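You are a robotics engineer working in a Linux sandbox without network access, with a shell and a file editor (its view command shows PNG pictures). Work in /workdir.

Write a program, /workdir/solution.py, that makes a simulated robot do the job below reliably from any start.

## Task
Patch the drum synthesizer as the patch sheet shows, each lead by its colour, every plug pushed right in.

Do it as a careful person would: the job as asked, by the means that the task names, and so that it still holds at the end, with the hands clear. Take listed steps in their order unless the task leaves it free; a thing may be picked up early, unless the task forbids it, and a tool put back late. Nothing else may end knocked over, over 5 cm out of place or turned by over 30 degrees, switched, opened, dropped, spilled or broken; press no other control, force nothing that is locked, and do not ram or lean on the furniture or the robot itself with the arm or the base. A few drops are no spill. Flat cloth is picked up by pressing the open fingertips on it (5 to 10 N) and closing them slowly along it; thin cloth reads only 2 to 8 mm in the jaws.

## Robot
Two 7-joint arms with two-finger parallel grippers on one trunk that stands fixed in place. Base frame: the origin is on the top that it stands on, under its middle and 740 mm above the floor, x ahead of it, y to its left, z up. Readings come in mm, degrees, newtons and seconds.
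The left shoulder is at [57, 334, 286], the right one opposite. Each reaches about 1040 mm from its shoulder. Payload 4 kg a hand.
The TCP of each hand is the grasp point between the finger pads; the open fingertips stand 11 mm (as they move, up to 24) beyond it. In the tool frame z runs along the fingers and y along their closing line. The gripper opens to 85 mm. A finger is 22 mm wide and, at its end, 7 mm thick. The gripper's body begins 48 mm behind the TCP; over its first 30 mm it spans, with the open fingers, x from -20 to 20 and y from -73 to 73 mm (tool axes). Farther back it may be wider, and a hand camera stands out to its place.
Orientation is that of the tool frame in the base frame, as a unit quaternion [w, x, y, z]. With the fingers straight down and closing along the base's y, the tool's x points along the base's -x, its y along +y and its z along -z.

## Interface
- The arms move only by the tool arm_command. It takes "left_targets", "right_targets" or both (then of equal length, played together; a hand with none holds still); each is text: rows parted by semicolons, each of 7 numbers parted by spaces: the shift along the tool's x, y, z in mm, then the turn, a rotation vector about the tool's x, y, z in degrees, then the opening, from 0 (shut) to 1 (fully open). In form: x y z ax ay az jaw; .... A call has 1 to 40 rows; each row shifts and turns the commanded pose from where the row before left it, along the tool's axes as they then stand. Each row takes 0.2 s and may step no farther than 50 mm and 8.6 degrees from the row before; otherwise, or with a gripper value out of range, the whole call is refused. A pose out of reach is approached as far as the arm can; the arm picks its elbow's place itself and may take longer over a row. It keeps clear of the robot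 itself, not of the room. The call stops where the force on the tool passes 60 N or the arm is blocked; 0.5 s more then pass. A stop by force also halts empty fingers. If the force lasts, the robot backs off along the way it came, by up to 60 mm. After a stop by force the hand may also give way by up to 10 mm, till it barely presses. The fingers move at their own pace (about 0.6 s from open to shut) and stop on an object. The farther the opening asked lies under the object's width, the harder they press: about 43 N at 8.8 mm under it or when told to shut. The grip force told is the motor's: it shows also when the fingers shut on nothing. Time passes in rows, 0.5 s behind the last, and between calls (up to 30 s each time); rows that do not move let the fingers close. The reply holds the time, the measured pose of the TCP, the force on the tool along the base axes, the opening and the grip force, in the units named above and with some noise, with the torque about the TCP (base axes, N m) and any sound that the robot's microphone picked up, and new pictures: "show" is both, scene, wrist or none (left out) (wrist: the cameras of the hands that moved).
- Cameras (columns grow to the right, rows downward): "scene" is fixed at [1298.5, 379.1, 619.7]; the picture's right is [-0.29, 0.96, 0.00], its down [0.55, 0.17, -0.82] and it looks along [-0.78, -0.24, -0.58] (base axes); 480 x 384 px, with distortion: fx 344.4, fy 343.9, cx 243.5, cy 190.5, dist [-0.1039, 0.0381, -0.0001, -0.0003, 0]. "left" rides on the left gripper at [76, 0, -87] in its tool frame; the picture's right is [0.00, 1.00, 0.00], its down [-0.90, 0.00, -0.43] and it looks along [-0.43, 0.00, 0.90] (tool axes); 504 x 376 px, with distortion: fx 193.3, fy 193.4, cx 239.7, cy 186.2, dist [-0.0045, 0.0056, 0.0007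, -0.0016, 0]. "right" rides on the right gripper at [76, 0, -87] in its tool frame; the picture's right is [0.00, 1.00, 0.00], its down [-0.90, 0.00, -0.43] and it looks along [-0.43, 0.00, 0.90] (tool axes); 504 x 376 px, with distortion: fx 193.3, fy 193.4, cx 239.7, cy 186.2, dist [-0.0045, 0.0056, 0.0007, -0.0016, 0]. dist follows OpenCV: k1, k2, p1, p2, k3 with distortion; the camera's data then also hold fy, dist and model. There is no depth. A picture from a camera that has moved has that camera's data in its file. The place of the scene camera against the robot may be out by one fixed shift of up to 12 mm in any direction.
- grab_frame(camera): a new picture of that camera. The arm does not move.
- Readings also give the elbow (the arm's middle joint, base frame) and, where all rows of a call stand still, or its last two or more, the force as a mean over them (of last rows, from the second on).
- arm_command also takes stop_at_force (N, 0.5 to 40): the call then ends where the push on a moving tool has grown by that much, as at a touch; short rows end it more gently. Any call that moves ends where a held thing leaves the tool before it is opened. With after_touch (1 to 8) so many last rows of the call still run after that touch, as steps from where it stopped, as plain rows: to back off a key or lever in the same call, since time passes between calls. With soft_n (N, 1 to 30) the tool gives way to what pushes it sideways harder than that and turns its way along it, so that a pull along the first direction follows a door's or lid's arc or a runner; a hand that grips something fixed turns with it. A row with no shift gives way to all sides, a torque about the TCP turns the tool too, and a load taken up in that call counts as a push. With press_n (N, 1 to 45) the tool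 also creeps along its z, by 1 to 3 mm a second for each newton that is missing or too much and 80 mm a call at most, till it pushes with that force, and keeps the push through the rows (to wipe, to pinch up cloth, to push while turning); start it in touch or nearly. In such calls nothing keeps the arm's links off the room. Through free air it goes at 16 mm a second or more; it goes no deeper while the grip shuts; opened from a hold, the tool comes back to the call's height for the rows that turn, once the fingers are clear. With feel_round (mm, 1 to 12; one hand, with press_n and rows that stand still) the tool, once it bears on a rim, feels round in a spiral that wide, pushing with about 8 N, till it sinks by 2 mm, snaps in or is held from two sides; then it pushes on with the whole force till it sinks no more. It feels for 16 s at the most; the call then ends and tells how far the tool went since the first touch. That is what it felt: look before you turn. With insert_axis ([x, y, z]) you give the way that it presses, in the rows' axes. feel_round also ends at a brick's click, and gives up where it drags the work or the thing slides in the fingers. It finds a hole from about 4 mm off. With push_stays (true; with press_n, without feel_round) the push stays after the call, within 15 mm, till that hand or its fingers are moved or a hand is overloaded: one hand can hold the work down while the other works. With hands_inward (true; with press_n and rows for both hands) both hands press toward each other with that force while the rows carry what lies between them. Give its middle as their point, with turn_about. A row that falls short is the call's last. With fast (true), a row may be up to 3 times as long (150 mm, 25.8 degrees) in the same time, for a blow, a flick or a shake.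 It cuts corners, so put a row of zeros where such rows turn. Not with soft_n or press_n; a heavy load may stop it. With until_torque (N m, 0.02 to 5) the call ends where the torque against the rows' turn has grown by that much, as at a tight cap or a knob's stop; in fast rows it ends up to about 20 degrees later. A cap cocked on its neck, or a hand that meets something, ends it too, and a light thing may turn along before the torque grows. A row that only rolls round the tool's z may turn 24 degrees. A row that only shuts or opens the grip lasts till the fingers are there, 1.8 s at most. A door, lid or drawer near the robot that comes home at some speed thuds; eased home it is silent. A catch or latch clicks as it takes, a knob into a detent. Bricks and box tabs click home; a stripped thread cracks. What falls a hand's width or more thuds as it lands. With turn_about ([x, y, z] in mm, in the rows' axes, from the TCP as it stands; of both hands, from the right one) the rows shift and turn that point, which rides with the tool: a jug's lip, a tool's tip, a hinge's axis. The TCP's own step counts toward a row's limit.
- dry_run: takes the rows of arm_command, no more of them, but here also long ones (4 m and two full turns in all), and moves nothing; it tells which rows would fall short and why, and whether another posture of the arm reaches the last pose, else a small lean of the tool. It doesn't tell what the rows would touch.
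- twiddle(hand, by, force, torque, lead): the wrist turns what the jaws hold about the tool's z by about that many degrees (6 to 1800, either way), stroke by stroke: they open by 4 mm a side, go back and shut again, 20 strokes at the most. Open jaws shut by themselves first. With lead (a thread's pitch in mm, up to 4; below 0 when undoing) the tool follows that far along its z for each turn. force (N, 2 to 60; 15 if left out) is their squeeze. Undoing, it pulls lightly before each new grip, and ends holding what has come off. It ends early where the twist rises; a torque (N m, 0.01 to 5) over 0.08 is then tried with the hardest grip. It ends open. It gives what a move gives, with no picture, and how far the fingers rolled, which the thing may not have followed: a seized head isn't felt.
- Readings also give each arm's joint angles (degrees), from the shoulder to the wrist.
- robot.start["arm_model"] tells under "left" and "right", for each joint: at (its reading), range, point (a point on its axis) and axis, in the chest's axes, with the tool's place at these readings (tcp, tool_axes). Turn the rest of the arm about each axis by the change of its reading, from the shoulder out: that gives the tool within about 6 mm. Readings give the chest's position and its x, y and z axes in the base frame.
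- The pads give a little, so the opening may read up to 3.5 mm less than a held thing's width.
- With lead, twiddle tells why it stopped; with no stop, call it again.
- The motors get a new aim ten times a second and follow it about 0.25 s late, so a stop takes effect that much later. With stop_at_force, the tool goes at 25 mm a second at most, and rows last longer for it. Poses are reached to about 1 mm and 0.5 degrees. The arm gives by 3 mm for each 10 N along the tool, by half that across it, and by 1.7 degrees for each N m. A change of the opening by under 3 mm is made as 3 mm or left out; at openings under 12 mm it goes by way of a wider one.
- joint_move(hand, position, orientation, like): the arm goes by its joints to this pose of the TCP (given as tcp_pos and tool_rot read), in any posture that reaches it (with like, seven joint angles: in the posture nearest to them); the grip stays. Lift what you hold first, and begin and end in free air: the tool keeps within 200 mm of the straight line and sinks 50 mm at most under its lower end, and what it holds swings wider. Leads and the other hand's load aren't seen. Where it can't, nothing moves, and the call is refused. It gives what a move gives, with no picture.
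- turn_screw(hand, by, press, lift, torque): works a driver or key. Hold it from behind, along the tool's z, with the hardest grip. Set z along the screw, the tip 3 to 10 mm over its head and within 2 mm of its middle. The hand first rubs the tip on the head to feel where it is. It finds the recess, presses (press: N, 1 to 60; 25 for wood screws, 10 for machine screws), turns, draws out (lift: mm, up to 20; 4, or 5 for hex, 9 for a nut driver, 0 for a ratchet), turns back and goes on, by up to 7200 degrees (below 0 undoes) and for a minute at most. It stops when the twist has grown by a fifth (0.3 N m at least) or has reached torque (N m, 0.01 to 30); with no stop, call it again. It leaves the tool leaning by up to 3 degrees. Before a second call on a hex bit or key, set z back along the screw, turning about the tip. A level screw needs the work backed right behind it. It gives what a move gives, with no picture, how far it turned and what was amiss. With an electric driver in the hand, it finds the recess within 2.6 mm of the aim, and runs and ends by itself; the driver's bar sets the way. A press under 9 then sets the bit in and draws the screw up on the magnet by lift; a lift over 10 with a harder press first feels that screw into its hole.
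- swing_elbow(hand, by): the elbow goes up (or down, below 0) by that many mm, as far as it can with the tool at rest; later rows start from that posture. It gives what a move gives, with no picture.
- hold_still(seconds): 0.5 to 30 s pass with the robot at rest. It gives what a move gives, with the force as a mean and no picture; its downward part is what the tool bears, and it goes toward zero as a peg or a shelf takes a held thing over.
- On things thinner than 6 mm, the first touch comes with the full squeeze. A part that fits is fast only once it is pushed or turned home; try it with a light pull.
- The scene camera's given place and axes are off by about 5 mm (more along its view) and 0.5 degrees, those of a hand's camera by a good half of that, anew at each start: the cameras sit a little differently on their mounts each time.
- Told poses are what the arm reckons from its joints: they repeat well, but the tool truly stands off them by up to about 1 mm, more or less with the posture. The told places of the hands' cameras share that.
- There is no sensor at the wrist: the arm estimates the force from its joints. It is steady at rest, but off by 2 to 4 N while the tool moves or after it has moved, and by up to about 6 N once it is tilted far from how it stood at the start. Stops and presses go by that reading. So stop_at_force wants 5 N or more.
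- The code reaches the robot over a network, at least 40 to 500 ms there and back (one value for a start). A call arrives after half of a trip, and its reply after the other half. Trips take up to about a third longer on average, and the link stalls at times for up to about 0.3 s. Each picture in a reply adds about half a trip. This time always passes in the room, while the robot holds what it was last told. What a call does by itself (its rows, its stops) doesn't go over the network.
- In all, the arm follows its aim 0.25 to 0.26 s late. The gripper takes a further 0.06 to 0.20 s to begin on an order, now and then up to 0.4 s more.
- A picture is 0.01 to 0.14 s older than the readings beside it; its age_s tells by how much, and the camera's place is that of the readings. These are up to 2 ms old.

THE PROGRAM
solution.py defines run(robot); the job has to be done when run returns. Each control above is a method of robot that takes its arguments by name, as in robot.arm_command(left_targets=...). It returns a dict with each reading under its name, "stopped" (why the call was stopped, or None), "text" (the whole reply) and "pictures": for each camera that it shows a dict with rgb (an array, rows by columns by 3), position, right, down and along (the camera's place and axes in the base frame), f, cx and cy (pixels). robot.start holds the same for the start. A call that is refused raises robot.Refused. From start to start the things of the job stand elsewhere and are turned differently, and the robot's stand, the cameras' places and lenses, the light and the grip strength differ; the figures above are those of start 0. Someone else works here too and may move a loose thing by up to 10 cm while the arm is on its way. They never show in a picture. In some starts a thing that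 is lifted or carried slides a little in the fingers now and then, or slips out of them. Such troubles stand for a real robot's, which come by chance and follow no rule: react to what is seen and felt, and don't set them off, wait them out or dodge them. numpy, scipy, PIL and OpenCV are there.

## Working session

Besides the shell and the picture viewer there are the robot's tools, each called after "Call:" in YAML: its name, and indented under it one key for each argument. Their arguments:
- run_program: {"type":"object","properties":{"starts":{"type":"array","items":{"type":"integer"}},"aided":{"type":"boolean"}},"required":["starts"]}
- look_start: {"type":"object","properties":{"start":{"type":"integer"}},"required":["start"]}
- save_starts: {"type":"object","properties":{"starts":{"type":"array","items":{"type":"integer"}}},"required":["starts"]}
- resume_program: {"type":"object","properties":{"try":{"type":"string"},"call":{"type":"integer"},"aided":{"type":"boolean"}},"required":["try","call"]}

Start 0 reads:
time: 0.0
left_tcp_pos: [465.5, 280.8, 367.2]
left_tool_rot: [0.0, 0.0, 1.0, 0.0]
left_force: [0.0, 0.0, 0.0]
left_moment: [0.0, 0.0, 0.0]
left_gripper_width: 85.3
left_finger_force: 0.0
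left_joint angles: [-35.8, 24.5, -66.6, 79.0, 22.4, 90.6, 151.5]
left_elbow: [192.1, 436.0, 671.0]
right_tcp_pos: [499.0, -335.6, 244.0]
right_tool_rot: [0.0, 0.0, 1.0, 0.0]
right_force: [0.0, 0.0, 0.0]
right_moment: [0.0, 0.0, 0.0]
right_gripper_width: 85.3
right_finger_force: 0.0
right_joint angles: [131.4, -47.8, 92.2, 94.1, 48.0, 85.6, 137.0]
right_elbow: [272.0, -553.1, 572.8]
chest position: [0.0, -0.1, 286.0]
chest axes: [[1.0, 0.0, 0.0], [0.0, 1.0, 0.0], [0.0, 0.0, 1.0]]
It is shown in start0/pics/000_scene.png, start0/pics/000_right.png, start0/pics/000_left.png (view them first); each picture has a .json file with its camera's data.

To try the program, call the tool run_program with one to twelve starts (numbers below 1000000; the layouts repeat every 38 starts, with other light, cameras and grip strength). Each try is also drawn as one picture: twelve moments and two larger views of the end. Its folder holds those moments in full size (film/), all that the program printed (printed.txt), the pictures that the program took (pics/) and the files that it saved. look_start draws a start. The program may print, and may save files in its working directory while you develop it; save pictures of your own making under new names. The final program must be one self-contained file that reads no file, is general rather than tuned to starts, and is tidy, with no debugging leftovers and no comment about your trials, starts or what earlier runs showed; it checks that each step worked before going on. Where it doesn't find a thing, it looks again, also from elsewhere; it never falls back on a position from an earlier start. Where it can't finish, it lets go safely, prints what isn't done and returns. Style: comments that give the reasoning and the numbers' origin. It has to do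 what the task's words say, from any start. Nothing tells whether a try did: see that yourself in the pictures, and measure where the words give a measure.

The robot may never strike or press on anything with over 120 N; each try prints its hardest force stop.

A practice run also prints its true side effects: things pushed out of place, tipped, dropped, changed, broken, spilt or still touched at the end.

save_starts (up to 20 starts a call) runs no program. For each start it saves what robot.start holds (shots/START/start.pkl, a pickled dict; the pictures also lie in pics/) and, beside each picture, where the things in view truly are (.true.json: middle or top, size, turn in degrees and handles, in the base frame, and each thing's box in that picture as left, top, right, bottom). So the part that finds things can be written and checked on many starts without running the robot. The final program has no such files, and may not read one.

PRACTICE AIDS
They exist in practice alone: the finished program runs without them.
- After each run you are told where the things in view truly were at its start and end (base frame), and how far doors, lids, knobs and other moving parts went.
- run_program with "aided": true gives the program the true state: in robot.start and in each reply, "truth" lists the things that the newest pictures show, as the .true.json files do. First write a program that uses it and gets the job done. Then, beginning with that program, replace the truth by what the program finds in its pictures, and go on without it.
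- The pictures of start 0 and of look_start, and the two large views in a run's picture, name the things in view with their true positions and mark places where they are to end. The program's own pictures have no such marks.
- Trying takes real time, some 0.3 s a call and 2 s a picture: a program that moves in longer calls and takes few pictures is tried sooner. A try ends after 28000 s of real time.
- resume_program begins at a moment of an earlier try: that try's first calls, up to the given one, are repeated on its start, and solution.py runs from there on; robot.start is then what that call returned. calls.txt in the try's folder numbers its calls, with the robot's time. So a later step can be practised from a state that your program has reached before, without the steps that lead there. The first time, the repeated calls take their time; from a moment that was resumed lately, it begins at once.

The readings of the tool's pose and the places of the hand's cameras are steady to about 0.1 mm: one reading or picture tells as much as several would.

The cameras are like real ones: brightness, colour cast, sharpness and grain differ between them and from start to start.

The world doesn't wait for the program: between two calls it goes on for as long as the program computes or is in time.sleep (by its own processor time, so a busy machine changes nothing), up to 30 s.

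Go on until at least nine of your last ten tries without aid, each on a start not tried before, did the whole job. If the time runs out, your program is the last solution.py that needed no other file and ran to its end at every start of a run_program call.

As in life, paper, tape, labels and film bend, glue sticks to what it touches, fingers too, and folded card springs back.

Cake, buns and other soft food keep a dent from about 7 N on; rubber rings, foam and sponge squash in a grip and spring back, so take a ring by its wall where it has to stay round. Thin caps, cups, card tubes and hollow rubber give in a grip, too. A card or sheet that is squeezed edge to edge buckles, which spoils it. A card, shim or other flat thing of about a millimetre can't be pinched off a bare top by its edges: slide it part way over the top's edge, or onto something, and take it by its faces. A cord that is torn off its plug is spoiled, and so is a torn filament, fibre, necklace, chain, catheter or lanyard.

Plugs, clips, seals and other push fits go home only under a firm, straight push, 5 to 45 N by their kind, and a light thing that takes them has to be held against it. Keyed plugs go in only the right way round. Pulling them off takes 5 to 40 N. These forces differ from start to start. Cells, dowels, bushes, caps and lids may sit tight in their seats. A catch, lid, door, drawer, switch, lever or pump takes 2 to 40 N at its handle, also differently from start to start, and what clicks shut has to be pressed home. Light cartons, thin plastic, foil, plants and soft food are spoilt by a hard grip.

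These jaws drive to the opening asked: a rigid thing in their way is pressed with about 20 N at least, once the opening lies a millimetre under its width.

```bash
cd /workdir; ls -laR . | head -50; cat start0/pics/*.json
```

```text
.:
total 16
drwxr-xr-x  4 agent agent 4096 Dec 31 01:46 .
drwxr-xr-x 22 root  root  4096 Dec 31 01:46 ..
drwxr-xr-x  2 agent agent 4096 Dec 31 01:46 pics
drwxr-xr-x  3 agent agent 4096 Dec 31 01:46 start0

./pics:
total 8
drwxr-xr-x 2 agent agent 4096 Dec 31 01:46 .
drwxr-xr-x 4 agent agent 4096 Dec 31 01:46 ..

./start0:
total 12
drwxr-xr-x 3 agent agent 4096 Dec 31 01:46 .
drwxr-xr-x 4 agent agent 4096 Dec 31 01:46 ..
drwxr-xr-x 2 agent agent 4096 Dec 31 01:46 pics

./start0/pics:
total 892
drwxr-xr-x 2 agent agent   4096 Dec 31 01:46 .
drwxr-xr-x 3 agent agent   4096 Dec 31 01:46 ..
-rw-r--r-- 1 agent agent    271 Jan  1  1970 000_left.json
-rw-r--r-- 1 agent agent 286933 Jan  1  1970 000_left.png
-rw-r--r-- 1 agent agent    272 Jan  1  1970 000_right.json
-rw-r--r-- 1 agent agent 266778 Jan  1  1970 000_right.png
-rw-r--r-- 1 agent agent    275 Jan  1  1970 000_scene.json
-rw-r--r-- 1 agent agent 328936 Jan  1  1970 000_scene.png
{"position": [388.6, 281.3, 454.9], "right": [-0.0005, 1.0, 0.0005], "down": [0.9028, 0.0002, 0.4303], "along": [0.4303, 0.0007, -0.9028], "f": 193.3, "cx": 239.7, "cy": 186.2, "fy": 193.4, "dist": [-0.0045, 0.0056, 0.0007, -0.0016, 0], "model": "radial", "age_s": 0.044}{"position": [423.7, -335.5, 331.2], "right": [0.0002, 1.0, 0.0019], "down": [0.9025, -0.0011, 0.4306], "along": [0.4306, 0.0015, -0.9025], "f": 193.3, "cx": 239.7, "cy": 186.2, "fy": 193.4, "dist": [-0.0045, 0.0056, 0.0007, -0.0016, 0], "model": "radial", "age_s": 0.029}{"position": [1298.5, 379.1, 619.7], "right": [-0.2912, 0.9567, 0.0], "down":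 [0.5542, 0.1687, -0.8151], "along": [-0.7798, -0.2373, -0.5793], "f": 344.4, "cx": 243.5, "cy": 190.5, "fy": 343.9, "dist": [-0.1039, 0.0381, -0.0001, -0.0003, 0], "model": "radial", "age_s": 0.11}
```

View /workdir/start0/pics/000_scene.png

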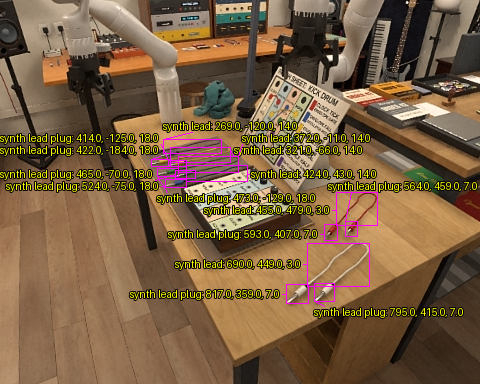

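View /workdir/start0/pics/000_right.png

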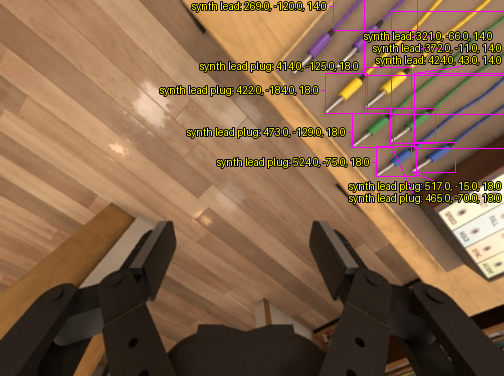

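View /workdir/start0/pics/000_left.png

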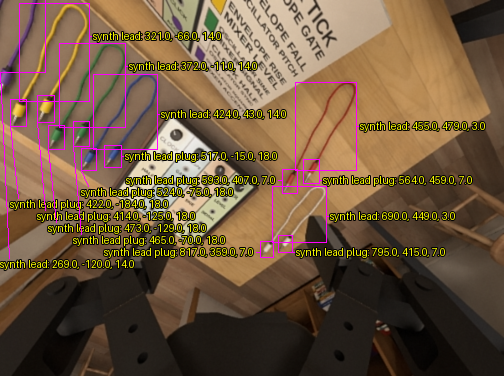

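Call:
save_starts:
  starts: [0,1,2,3,4,5,6,7,8,9,10,11,12,13,14,15,16,17,18,19]

```text
shots/0: start.pkl, pics/000_scene.true.json, pics/000_right.true.json, pics/000_left.true.json
shots/1: start.pkl, pics/000_scene.true.json, pics/000_right.true.json, pics/000_left.true.json
shots/2: start.pkl, pics/000_scene.true.json, pics/000_right.true.json, pics/000_left.true.json
shots/3: start.pkl, pics/000_scene.true.json, pics/000_right.true.json, pics/000_left.true.json
shots/4: start.pkl, pics/000_scene.true.json, pics/000_right.true.json, pics/000_left.true.json
shots/5: start.pkl, pics/000_scene.true.json, pics/000_right.true.json, pics/000_left.true.json
shots/6: start.pkl, pics/000_scene.true.json, pics/000_right.true.json, pics/000_left.true.json
shots/7: start.pkl, pics/000_scene.true.json, pics/000_right.true.json, pics/000_left.true.json
shots/8: start.pkl, pics/000_scene.true.json, pics/000_right.true.json, pics/000_left.true.json
shots/9: start.pkl, pics/000_scene.true.json, pics/000_right.true.json, pics/000_left.true.json
shots/10: start.pkl, pics/000_scene.true.json, pics/000_right.true.json, pics/000_left.true.json
shots/11: start.pkl, pics/000_scene.true.json, pics/000_right.true.json, pics/000_left.true.json
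shots/12: start.pkl, pics/000_scene.true.json, pics/000_right.true.json, pics/000_left.true.json
shots/13: start.pkl, pics/000_scene.true.json, pics/000_right.true.json, pics/000_left.true.json
shots/14: start.pkl, pics/000_scene.true.json, pics/000_right.true.json, pics/000_left.true.json
shots/15: start.pkl, pics/000_scene.true.json, pics/000_right.true.json, pics/000_left.true.json
shots/16: start.pkl, pics/000_scene.true.json, pics/000_right.true.json, pics/000_left.true.json
shots/17: start.pkl, pics/000_scene.true.json, pics/000_right.true.json, pics/000_left.true.json
shots/18: start.pkl, pics/000_scene.true.json, pics/000_right.true.json, pics/000_left.true.json
shots/19: start.pkl, pics/000_scene.true.json, pics/000_right.true.json, pics/000_left.true.json
```

```bash
cd /workdir; nproc; free -g; python3 -c "
import sys, cv2, numpy, scipy, PIL; print(sys.version, cv2.__version__, numpy.__version__, scipy.__version__, PIL.__version__)"; pip list 2>/dev/null; fc-list | head -30; which gcc g++ tesseract
```

```text
2
               total        used        free      shared  buff/cache   available
Mem:               3           0           3           0           0           3
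Swap:              0           0           0
3.13.15 (main, Aug  5 2026, 12:25:43) [GCC 15.3.0] 4.12.0 2.3.5 1.16.1 12.3.0bash: fc-list: command not found
which: no gcc in (/usr/local/sbin:/usr/local/bin:/usr/sbin:/usr/bin:/sbin:/bin)
which: no g++ in (/usr/local/sbin:/usr/local/bin:/usr/sbin:/usr/bin:/sbin:/bin)
which: no tesseract in (/usr/local/sbin:/usr/local/bin:/usr/sbin:/usr/bin:/sbin:/bin)
```

```bash
cd /workdir; ls -R shots/0; cat shots/0/pics/000_scene.true.json; echo; python3 -c "
import pickle
s=pickle.load(open('shots/0/start.pkl','rb'))
for k,v in s.items():
    if k=='pictures':
        for c,p in v.items(): print(c,{a:(b if a!='rgb' else b.shape) for a,b in p.items()})
    else: print(k,repr(v))
"; ls $(python3 -c "import numpy,os;print(os.path.dirname(os.path.dirname(numpy.__file__)))")
```

```text
shots/0:
pics
start.pkl

shots/0/pics:
000_left.json
000_left.png
000_left.true.json
000_right.json
000_right.png
000_right.true.json
000_scene.json
000_scene.png
000_scene.true.json
{"time_s": 0.0, "things": [{"name": "synth lead", "centre": [455.0, 479.0, 3.0], "corners": [[382.0, 527.0, 2.0], [371.0, 499.0, 2.0], [563.0, 419.0, 7.0], [563.0, 419.0, 7.0]], "top_z": 7.0, "box": [336, 192, 377, 225]}, {"name": "synth lead plug", "centre": [593.0, 407.0, 7.0], "size": [14.0, 14.0, 68.0], "yaw": 69.0, "tilt": 90, "foot_top_z": [0.0, 14.0], "box": [324, 224, 337, 240]}, {"name": "synth lead plug", "centre": [564.0, 459.0, 7.0], "size": [14.0, 14.0, 68.0], "yaw": 69.0, "tilt": 90, "foot_top_z": [0.0, 14.0], "box": [345, 221, 357, 236]}, {"name": "synth lead", "centre": [424.0, 43.0, 14.0], "corners": [[369.0, 113.0, 13.0], [353.0, 93.0, 13.0], [501.0, -53.0, 18.0], [501.0, -53.0, 18.0]], "top_z": 18.0, "box": [186, 165, 247, 181]}, {"name": "synth lead plug", "centre":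 [524.0, -75.0, 18.0], "size": [14.0, 14.0, 68.0], "yaw": 47.0, "tilt": 90, "foot_top_z": [11.0, 25.0], "box": [165, 179, 186, 187]}, {"name": "synth lead plug", "centre": [517.0, -15.0, 18.0], "size": [14.0, 14.0, 68.0], "yaw": 47.0, "tilt": 90, "foot_top_z": [11.0, 25.0]}, {"name": "synth lead", "centre": [321.0, -66.0, 14.0], "corners": [[265.0, 10.0, 13.0], [248.0, -11.0, 13.0], [398.0, -162.0, 18.0], [398.0, -162.0, 18.0]], "top_z": 18.0, "box": [170, 147, 230, 162]}, {"name": "synth lead plug", "centre": [422.0, -184.0, 18.0], "size": [14.0, 14.0, 68.0], "yaw": 47.0, "tilt": 90, "foot_top_z": [11.0, 25.0], "box": [151, 159, 170, 166]}, {"name": "synth lead plug", "centre": [414.0, -125.0, 18.0], "size": [14.0, 14.0, 68.0], "yaw": 47.0, "tilt": 90, "foot_top_z": [11.0, 25.0], "box": [168, 160, 186, 166]}, {"name": "synth lead", "centre": [372.0, -11.0, 14.0], "corners": [[322.0, 61.0, 13.0], [303.0, 39.0, 13.0], [450.0, -107.0, 18.0], [450.0, -107.0, 18.0]], "top_z": 18.0, "box": [178, 156, 238, 172]}, {"name": "synth lead plug", "centre": [473.0, -129.0, 18.0], "size": [14.0, 14.0, 68.0], "yaw": 47.0, "tilt": 90, "foot_top_z": [11.0, 25.0], "box": [157, 168, 178, 176]}, {"name": "synth lead plug", "centre": [465.0, -70.0, 18.0], "size": [14.0, 14.0, 68.0], "yaw": 47.0, "tilt": 90, "foot_top_z": [11.0, 25.0], "box": [175, 170, 195, 178]}, {"name": "synth lead", "centre": [690.0, 449.0, 3.0], "corners": [[624.0, 506.0, 2.0], [611.0, 480.0, 2.0], [789.0, 375.0, 7.0], [789.0, 375.0, 7.0]], "top_z": 7.0, "box": [307, 243, 369, 286]}, {"name": "synth lead plug", "centre": [817.0, 359.0, 7.0], "size": [14.0, 14.0, 68.0], "yaw": 61.0, "tilt": 90, "foot_top_z": [0.0, 14.0], "box": [286, 284, 308, 303]}, {"name": "synth lead plug", "centre": [795.0, 415.0, 7.0], "size": [14.0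, 14.0, 68.0], "yaw": 61.0, "tilt": 90, "foot_top_z": [0.0, 14.0], "box": [314, 283, 334, 301]}, {"name": "synth lead", "centre": [269.0, -120.0, 14.0], "corners": [[214.0, -45.0, 13.0], [197.0, -66.0, 13.0], [347.0, -217.0, 18.0], [347.0, -217.0, 18.0]], "top_z": 18.0, "box": [163, 139, 221, 153]}]}
stopped None
text 'time: 0.0\nleft_tcp_pos: [465.5, 280.8, 367.2]\nleft_tool_rot: [0.0, 0.0, 1.0, 0.0]\nleft_force: [0.0, 0.0, 0.0]\nleft_moment: [0.0, 0.0, 0.0]\nleft_gripper_width: 85.3\nleft_finger_force: 0.0\nleft_joint angles: [-35.8, 24.5, -66.6, 79.0, 22.4, 90.6, 151.5]\nleft_elbow: [192.1, 436.0, 671.0]\nright_tcp_pos: [499.0, -335.6, 244.0]\nright_tool_rot: [0.0, 0.0, 1.0, 0.0]\nright_force: [0.0, 0.0, 0.0]\nright_moment: [0.0, 0.0, 0.0]\nright_gripper_width: 85.3\nright_finger_force: 0.0\nright_joint angles: [131.4, -47.8, 92.2, 94.1, 48.0, 85.6, 137.0]\nright_elbow: [272.0, -553.1, 572.8]\nchest position: [0.0, -0.1, 286.0]\nchest axes: [[1.0, 0.0, 0.0], [0.0, 1.0, 0.0], [0.0, 0.0, 1.0]]'
time 0.0
left_tcp_pos [465.5, 280.8, 367.2]
left_tool_rot [0.0, 0.0, 1.0, 0.0]
left_force [0.0, 0.0, 0.0]
left_moment [0.0, 0.0, 0.0]
left_gripper_width 85.3
left_finger_force 0.0
left_joint angles [-35.8, 24.5, -66.6, 79.0, 22.4, 90.6, 151.5]
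left_elbow [192.1, 436.0, 671.0]
right_tcp_pos [499.0, -335.6, 244.0]
right_tool_rot [0.0, 0.0, 1.0, 0.0]
right_force [0.0, 0.0, 0.0]
right_moment [0.0, 0.0, 0.0]
right_gripper_width 85.3
right_finger_force 0.0
right_joint angles [131.4, -47.8, 92.2, 94.1, 48.0, 85.6, 137.0]
right_elbow [272.0, -553.1, 572.8]
chest position [0.0, -0.1, 286.0]
chest axes [[1.0, 0.0, 0.0], [0.0, 1.0, 0.0], [0.0, 0.0, 1.0]]
scene {'position': array([1298.5,  379.1,  619.7]), 'right': array([-0.2912,  0.9567,  0.    ]), 'down': array([ 0.5542,  0.1687, -0.8151]), 'along': array([-0.7798, -0.2373, -0.5793]), 'f': 344.4, 'cx': 243.5, 'cy': 190.5, 'fy': 343.9, 'dist': array([-1.039e-01,  3.810e-02, -1.000e-04, -3.000e-04,  0.000e+00]), 'model': 'radial', 'age_s': 0.11, 'rgb': (384, 480, 3)}
right {'position': array([ 423.7, -335.5,  331.2]), 'right': array([2.0e-04, 1.0e+00, 1.9e-03]), 'down': array([ 0.9025, -0.0011,  0.4306]), 'along': array([ 0.4306,  0.0015, -0.9025]), 'f': 193.3, 'cx': 239.7, 'cy': 186.2, 'fy': 193.4, 'dist': array([-0.0045,  0.0056,  0.0007, -0.0016,  0.    ]), 'model': 'radial', 'age_s': 0.029, 'rgb': (376, 504, 3)}
left {'position': array([388.6, 281.3, 454.9]), 'right': array([-5.e-04,  1.e+00,  5.e-04]), 'down': array([9.028e-01, 2.000e-04, 4.303e-01]), 'along': array([ 4.303e-01,  7.000e-04, -9.028e-01]), 'f': 193.3, 'cx': 239.7, 'cy': 186.2, 'fy': 193.4, 'dist': array([-0.0045,  0.0056,  0.0007, -0.0016,  0.    ]), 'model': 'radial', 'age_s': 0.044, 'rgb': (376, 504, 3)}
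arm_model {'left': {'at': [-35.76, 24.54, -66.56, 79.02, 22.37, 90.59, 151.47], 'range': [[-175.0, 175.0], [-126.0, 126.0], [-175.0, 175.0], [2.0, 145.0], [-175.0, 175.0], [-117.0, 117.0], [-175.0, 175.0]], 'point': [[60.0, 330.0, -128.3], [56.9, 334.4, 0.0], [124.0, 390.6, 191.4], [192.1, 436.5, 385.2], [372.4, 331.9, 390.0], [465.4, 281.2, 391.1], [465.4, 280.9, 223.7]], 'axis': [[0.0, 0.0, -1.0], [-0.5845, 0.8114, 0.0], [0.337, 0.2427, 0.9097], [0.4448, 0.8106, -0.381], [0.8788, -0.477, 0.0111], [0.477, 0.8789, -0.0005], [0.0005, -0.0008, -1.0]], 'slides': [False, False, False, False, False, False, False], 'tcp': [465.5, 280.8, 81.6], 'tool_axes': [[-1.0, -0.0006, -0.0005], [-0.0006, 1.0, -0.0008], [0.0005, -0.0008, -1.0]]}, 'right': {'at': [131.36, -47.81, 92.19, 94.13, 47.96, 85.55, 137.01], 'range': [[-175.0, 175.0], [-126.0, 126.0], [-175.0, 175.0], [2.0, 145.0], [-175.0, 175.0], [-117.0, 117.0], [-175.0, 175.0]], 'point': [[60.0, -330.0, -128.3], [64.0, -326.4, 0.0], [171.8, -439.2, 141.3], [272.2, -552.8, 287.3], [421.6, -407.8, 276.1], [498.8, -335.7, 268.0], [498.8, -335.5, 100.5]], 'axis': [[0.0, 0.0, 1.0], [-0.7506, -0.6608, 0.0], [-0.4896, 0.5561, -0.6716], [-0.4148, 0.529, 0.7403], [-0.7297, -0.6795, 0.0767], [-0.6815, 0.7318, -0.0003], [-0.0008, -0.0004, 1.0]], 'slides': [False, False, False, False, False, False, False], 'tcp': [498.9, -335.5, -41.5], 'tool_axes': [[-1.0, 0.0005, -0.0008], [0.0005, 1.0, 0.0004], [0.0008, 0.0004, -1.0]]}}
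OpenGL
PIL
__pycache__
absl
absl_py-2.2.2.dist-info
etils
etils-1.12.0.dist-info
fsspec
fsspec-2024.12.0.dist-info
glfw
glfw-2.10.0.dist-info
importlib_resources
importlib_resources-6.4.4.dist-info
mujoco
mujoco-3.10.0.dist-info
mujoco.libs
numpy
numpy-2.3.5.dist-info
numpy.libs
pillow-12.3.0.dist-info
pillow.libs
pyopengl-3.1.10.dist-info
scipy
scipy-1.16.1.dist-info
scipy.libs
typing_extensions-4.15.0.dist-info
typing_extensions.py
zipp
zipp-3.21.0.dist-info
```

Call:
save_starts:
  starts: [20,21,22,23,24,25,26,27,28,29,30,31,32,33,34,35,36,37]

```text
shots/20: start.pkl, pics/000_scene.true.json, pics/000_right.true.json, pics/000_left.true.json
shots/21: start.pkl, pics/000_scene.true.json, pics/000_right.true.json, pics/000_left.true.json
shots/22: start.pkl, pics/000_scene.true.json, pics/000_right.true.json, pics/000_left.true.json
shots/23: start.pkl, pics/000_scene.true.json, pics/000_right.true.json, pics/000_left.true.json
shots/24: start.pkl, pics/000_scene.true.json, pics/000_right.true.json, pics/000_left.true.json
shots/25: start.pkl, pics/000_scene.true.json, pics/000_right.true.json, pics/000_left.true.json
shots/26: start.pkl, pics/000_scene.true.json, pics/000_right.true.json, pics/000_left.true.json
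shots/27: start.pkl, pics/000_scene.true.json, pics/000_right.true.json, pics/000_left.true.json
shots/28: start.pkl, pics/000_scene.true.json, pics/000_right.true.json, pics/000_left.true.json
shots/29: start.pkl, pics/000_scene.true.json, pics/000_right.true.json, pics/000_left.true.json
shots/30: start.pkl, pics/000_scene.true.json, pics/000_right.true.json, pics/000_left.true.json
shots/31: start.pkl, pics/000_scene.true.json, pics/000_right.true.json, pics/000_left.true.json
shots/32: start.pkl, pics/000_scene.true.json, pics/000_right.true.json, pics/000_left.true.json
shots/33: start.pkl, pics/000_scene.true.json, pics/000_right.true.json, pics/000_left.true.json
shots/34: start.pkl, pics/000_scene.true.json, pics/000_right.true.json, pics/000_left.true.json
shots/35: start.pkl, pics/000_scene.true.json, pics/000_right.true.json, pics/000_left.true.json
shots/36: start.pkl, pics/000_scene.true.json, pics/000_right.true.json, pics/000_left.true.json
shots/37: start.pkl, pics/000_scene.true.json, pics/000_right.true.json, pics/000_left.true.json
```

```bash
cd /workdir; mkdir -p v; cat > mont.py <<'E'
import pickle,sys,numpy as np,cv2
def load(i): return pickle.load(open(f'shots/{i}/start.pkl','rb'))
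for k in range(0,38,9):
    ims=[]
    for i in range(k,k+9):
        if i<38:
            im=load(i)['pictures']['scene']['rgb'][:,:,::-1].copy()
            cv2.putText(im,str(i),(5,25),0,0.9,(0,255,255),2)
        else: im=np.zeros((384,480,3),np.uint8)
        ims.append(cv2.resize(im,(600,480),interpolation=cv2.INTER_CUBIC))
    cv2.imwrite(f'v/m{k}.png',np.vstack([np.hstack(ims[j:j+3]) for j in (0,3,6)]))
s=load(0)
for c in s['pictures']:
    cv2.imwrite(f'v/s0_{c}.png',cv2.resize(s['pictures'][c]['rgb'][:,:,::-1],None,fx=3,fy=3,interpolation=cv2.INTER_CUBIC))
E
python3 mont.py
```

```text
(no output)
```

View /workdir/v/s0_scene.png

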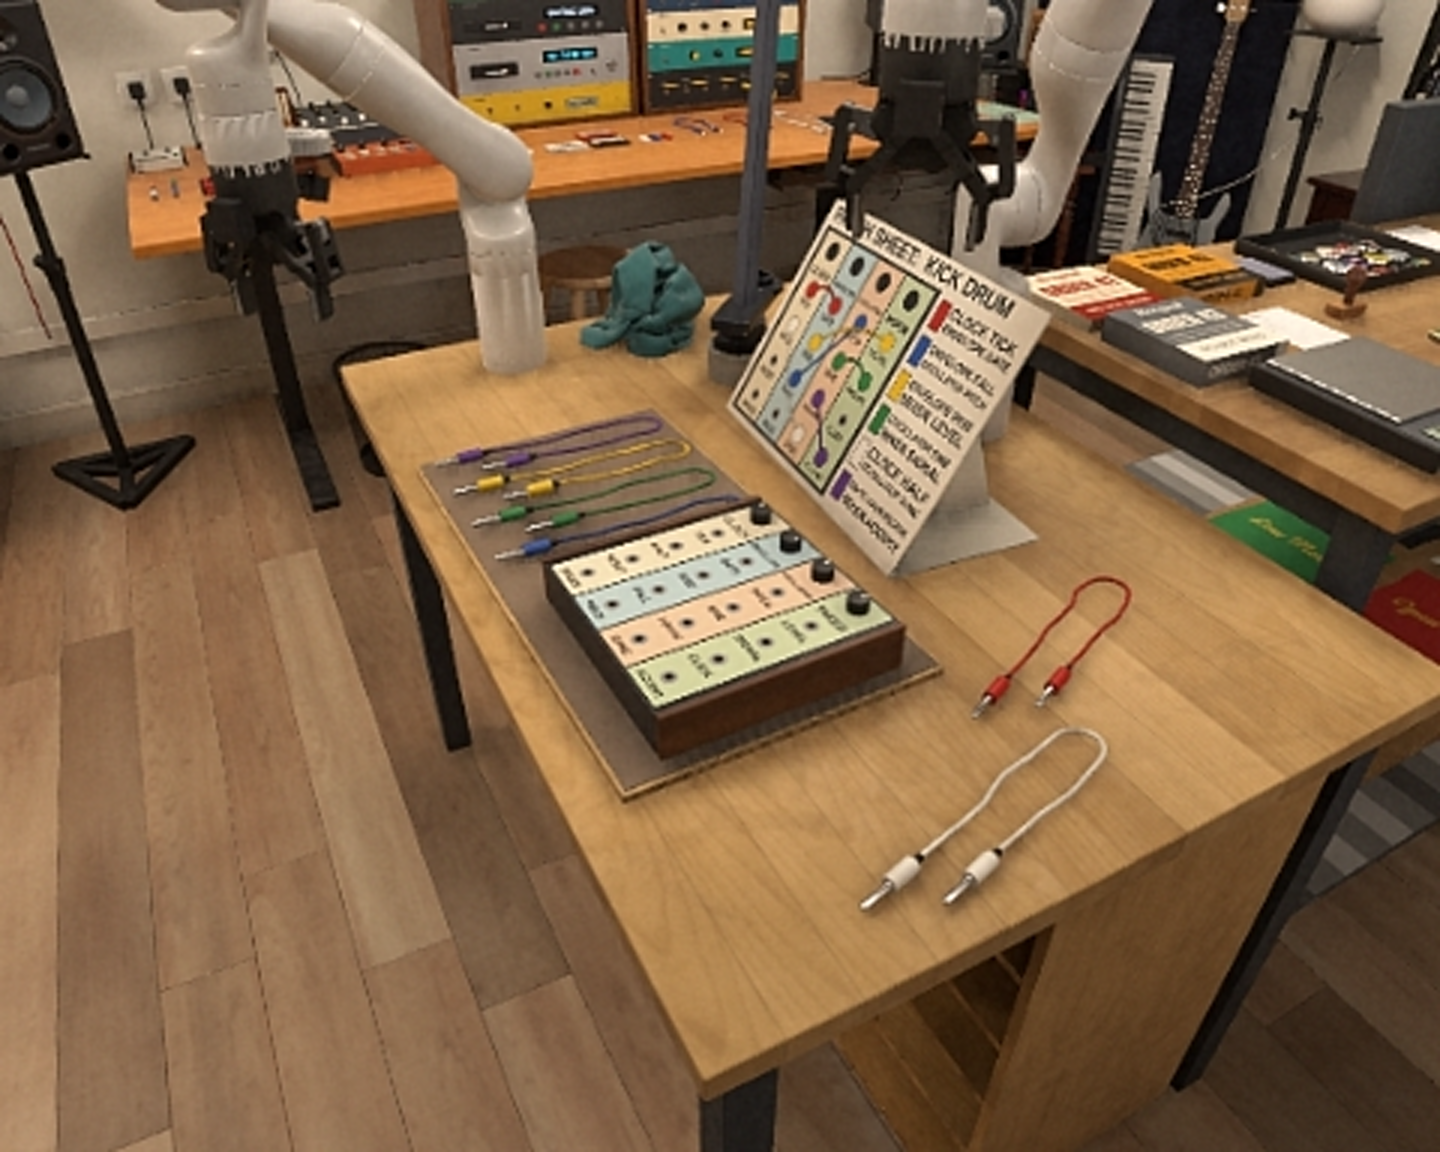

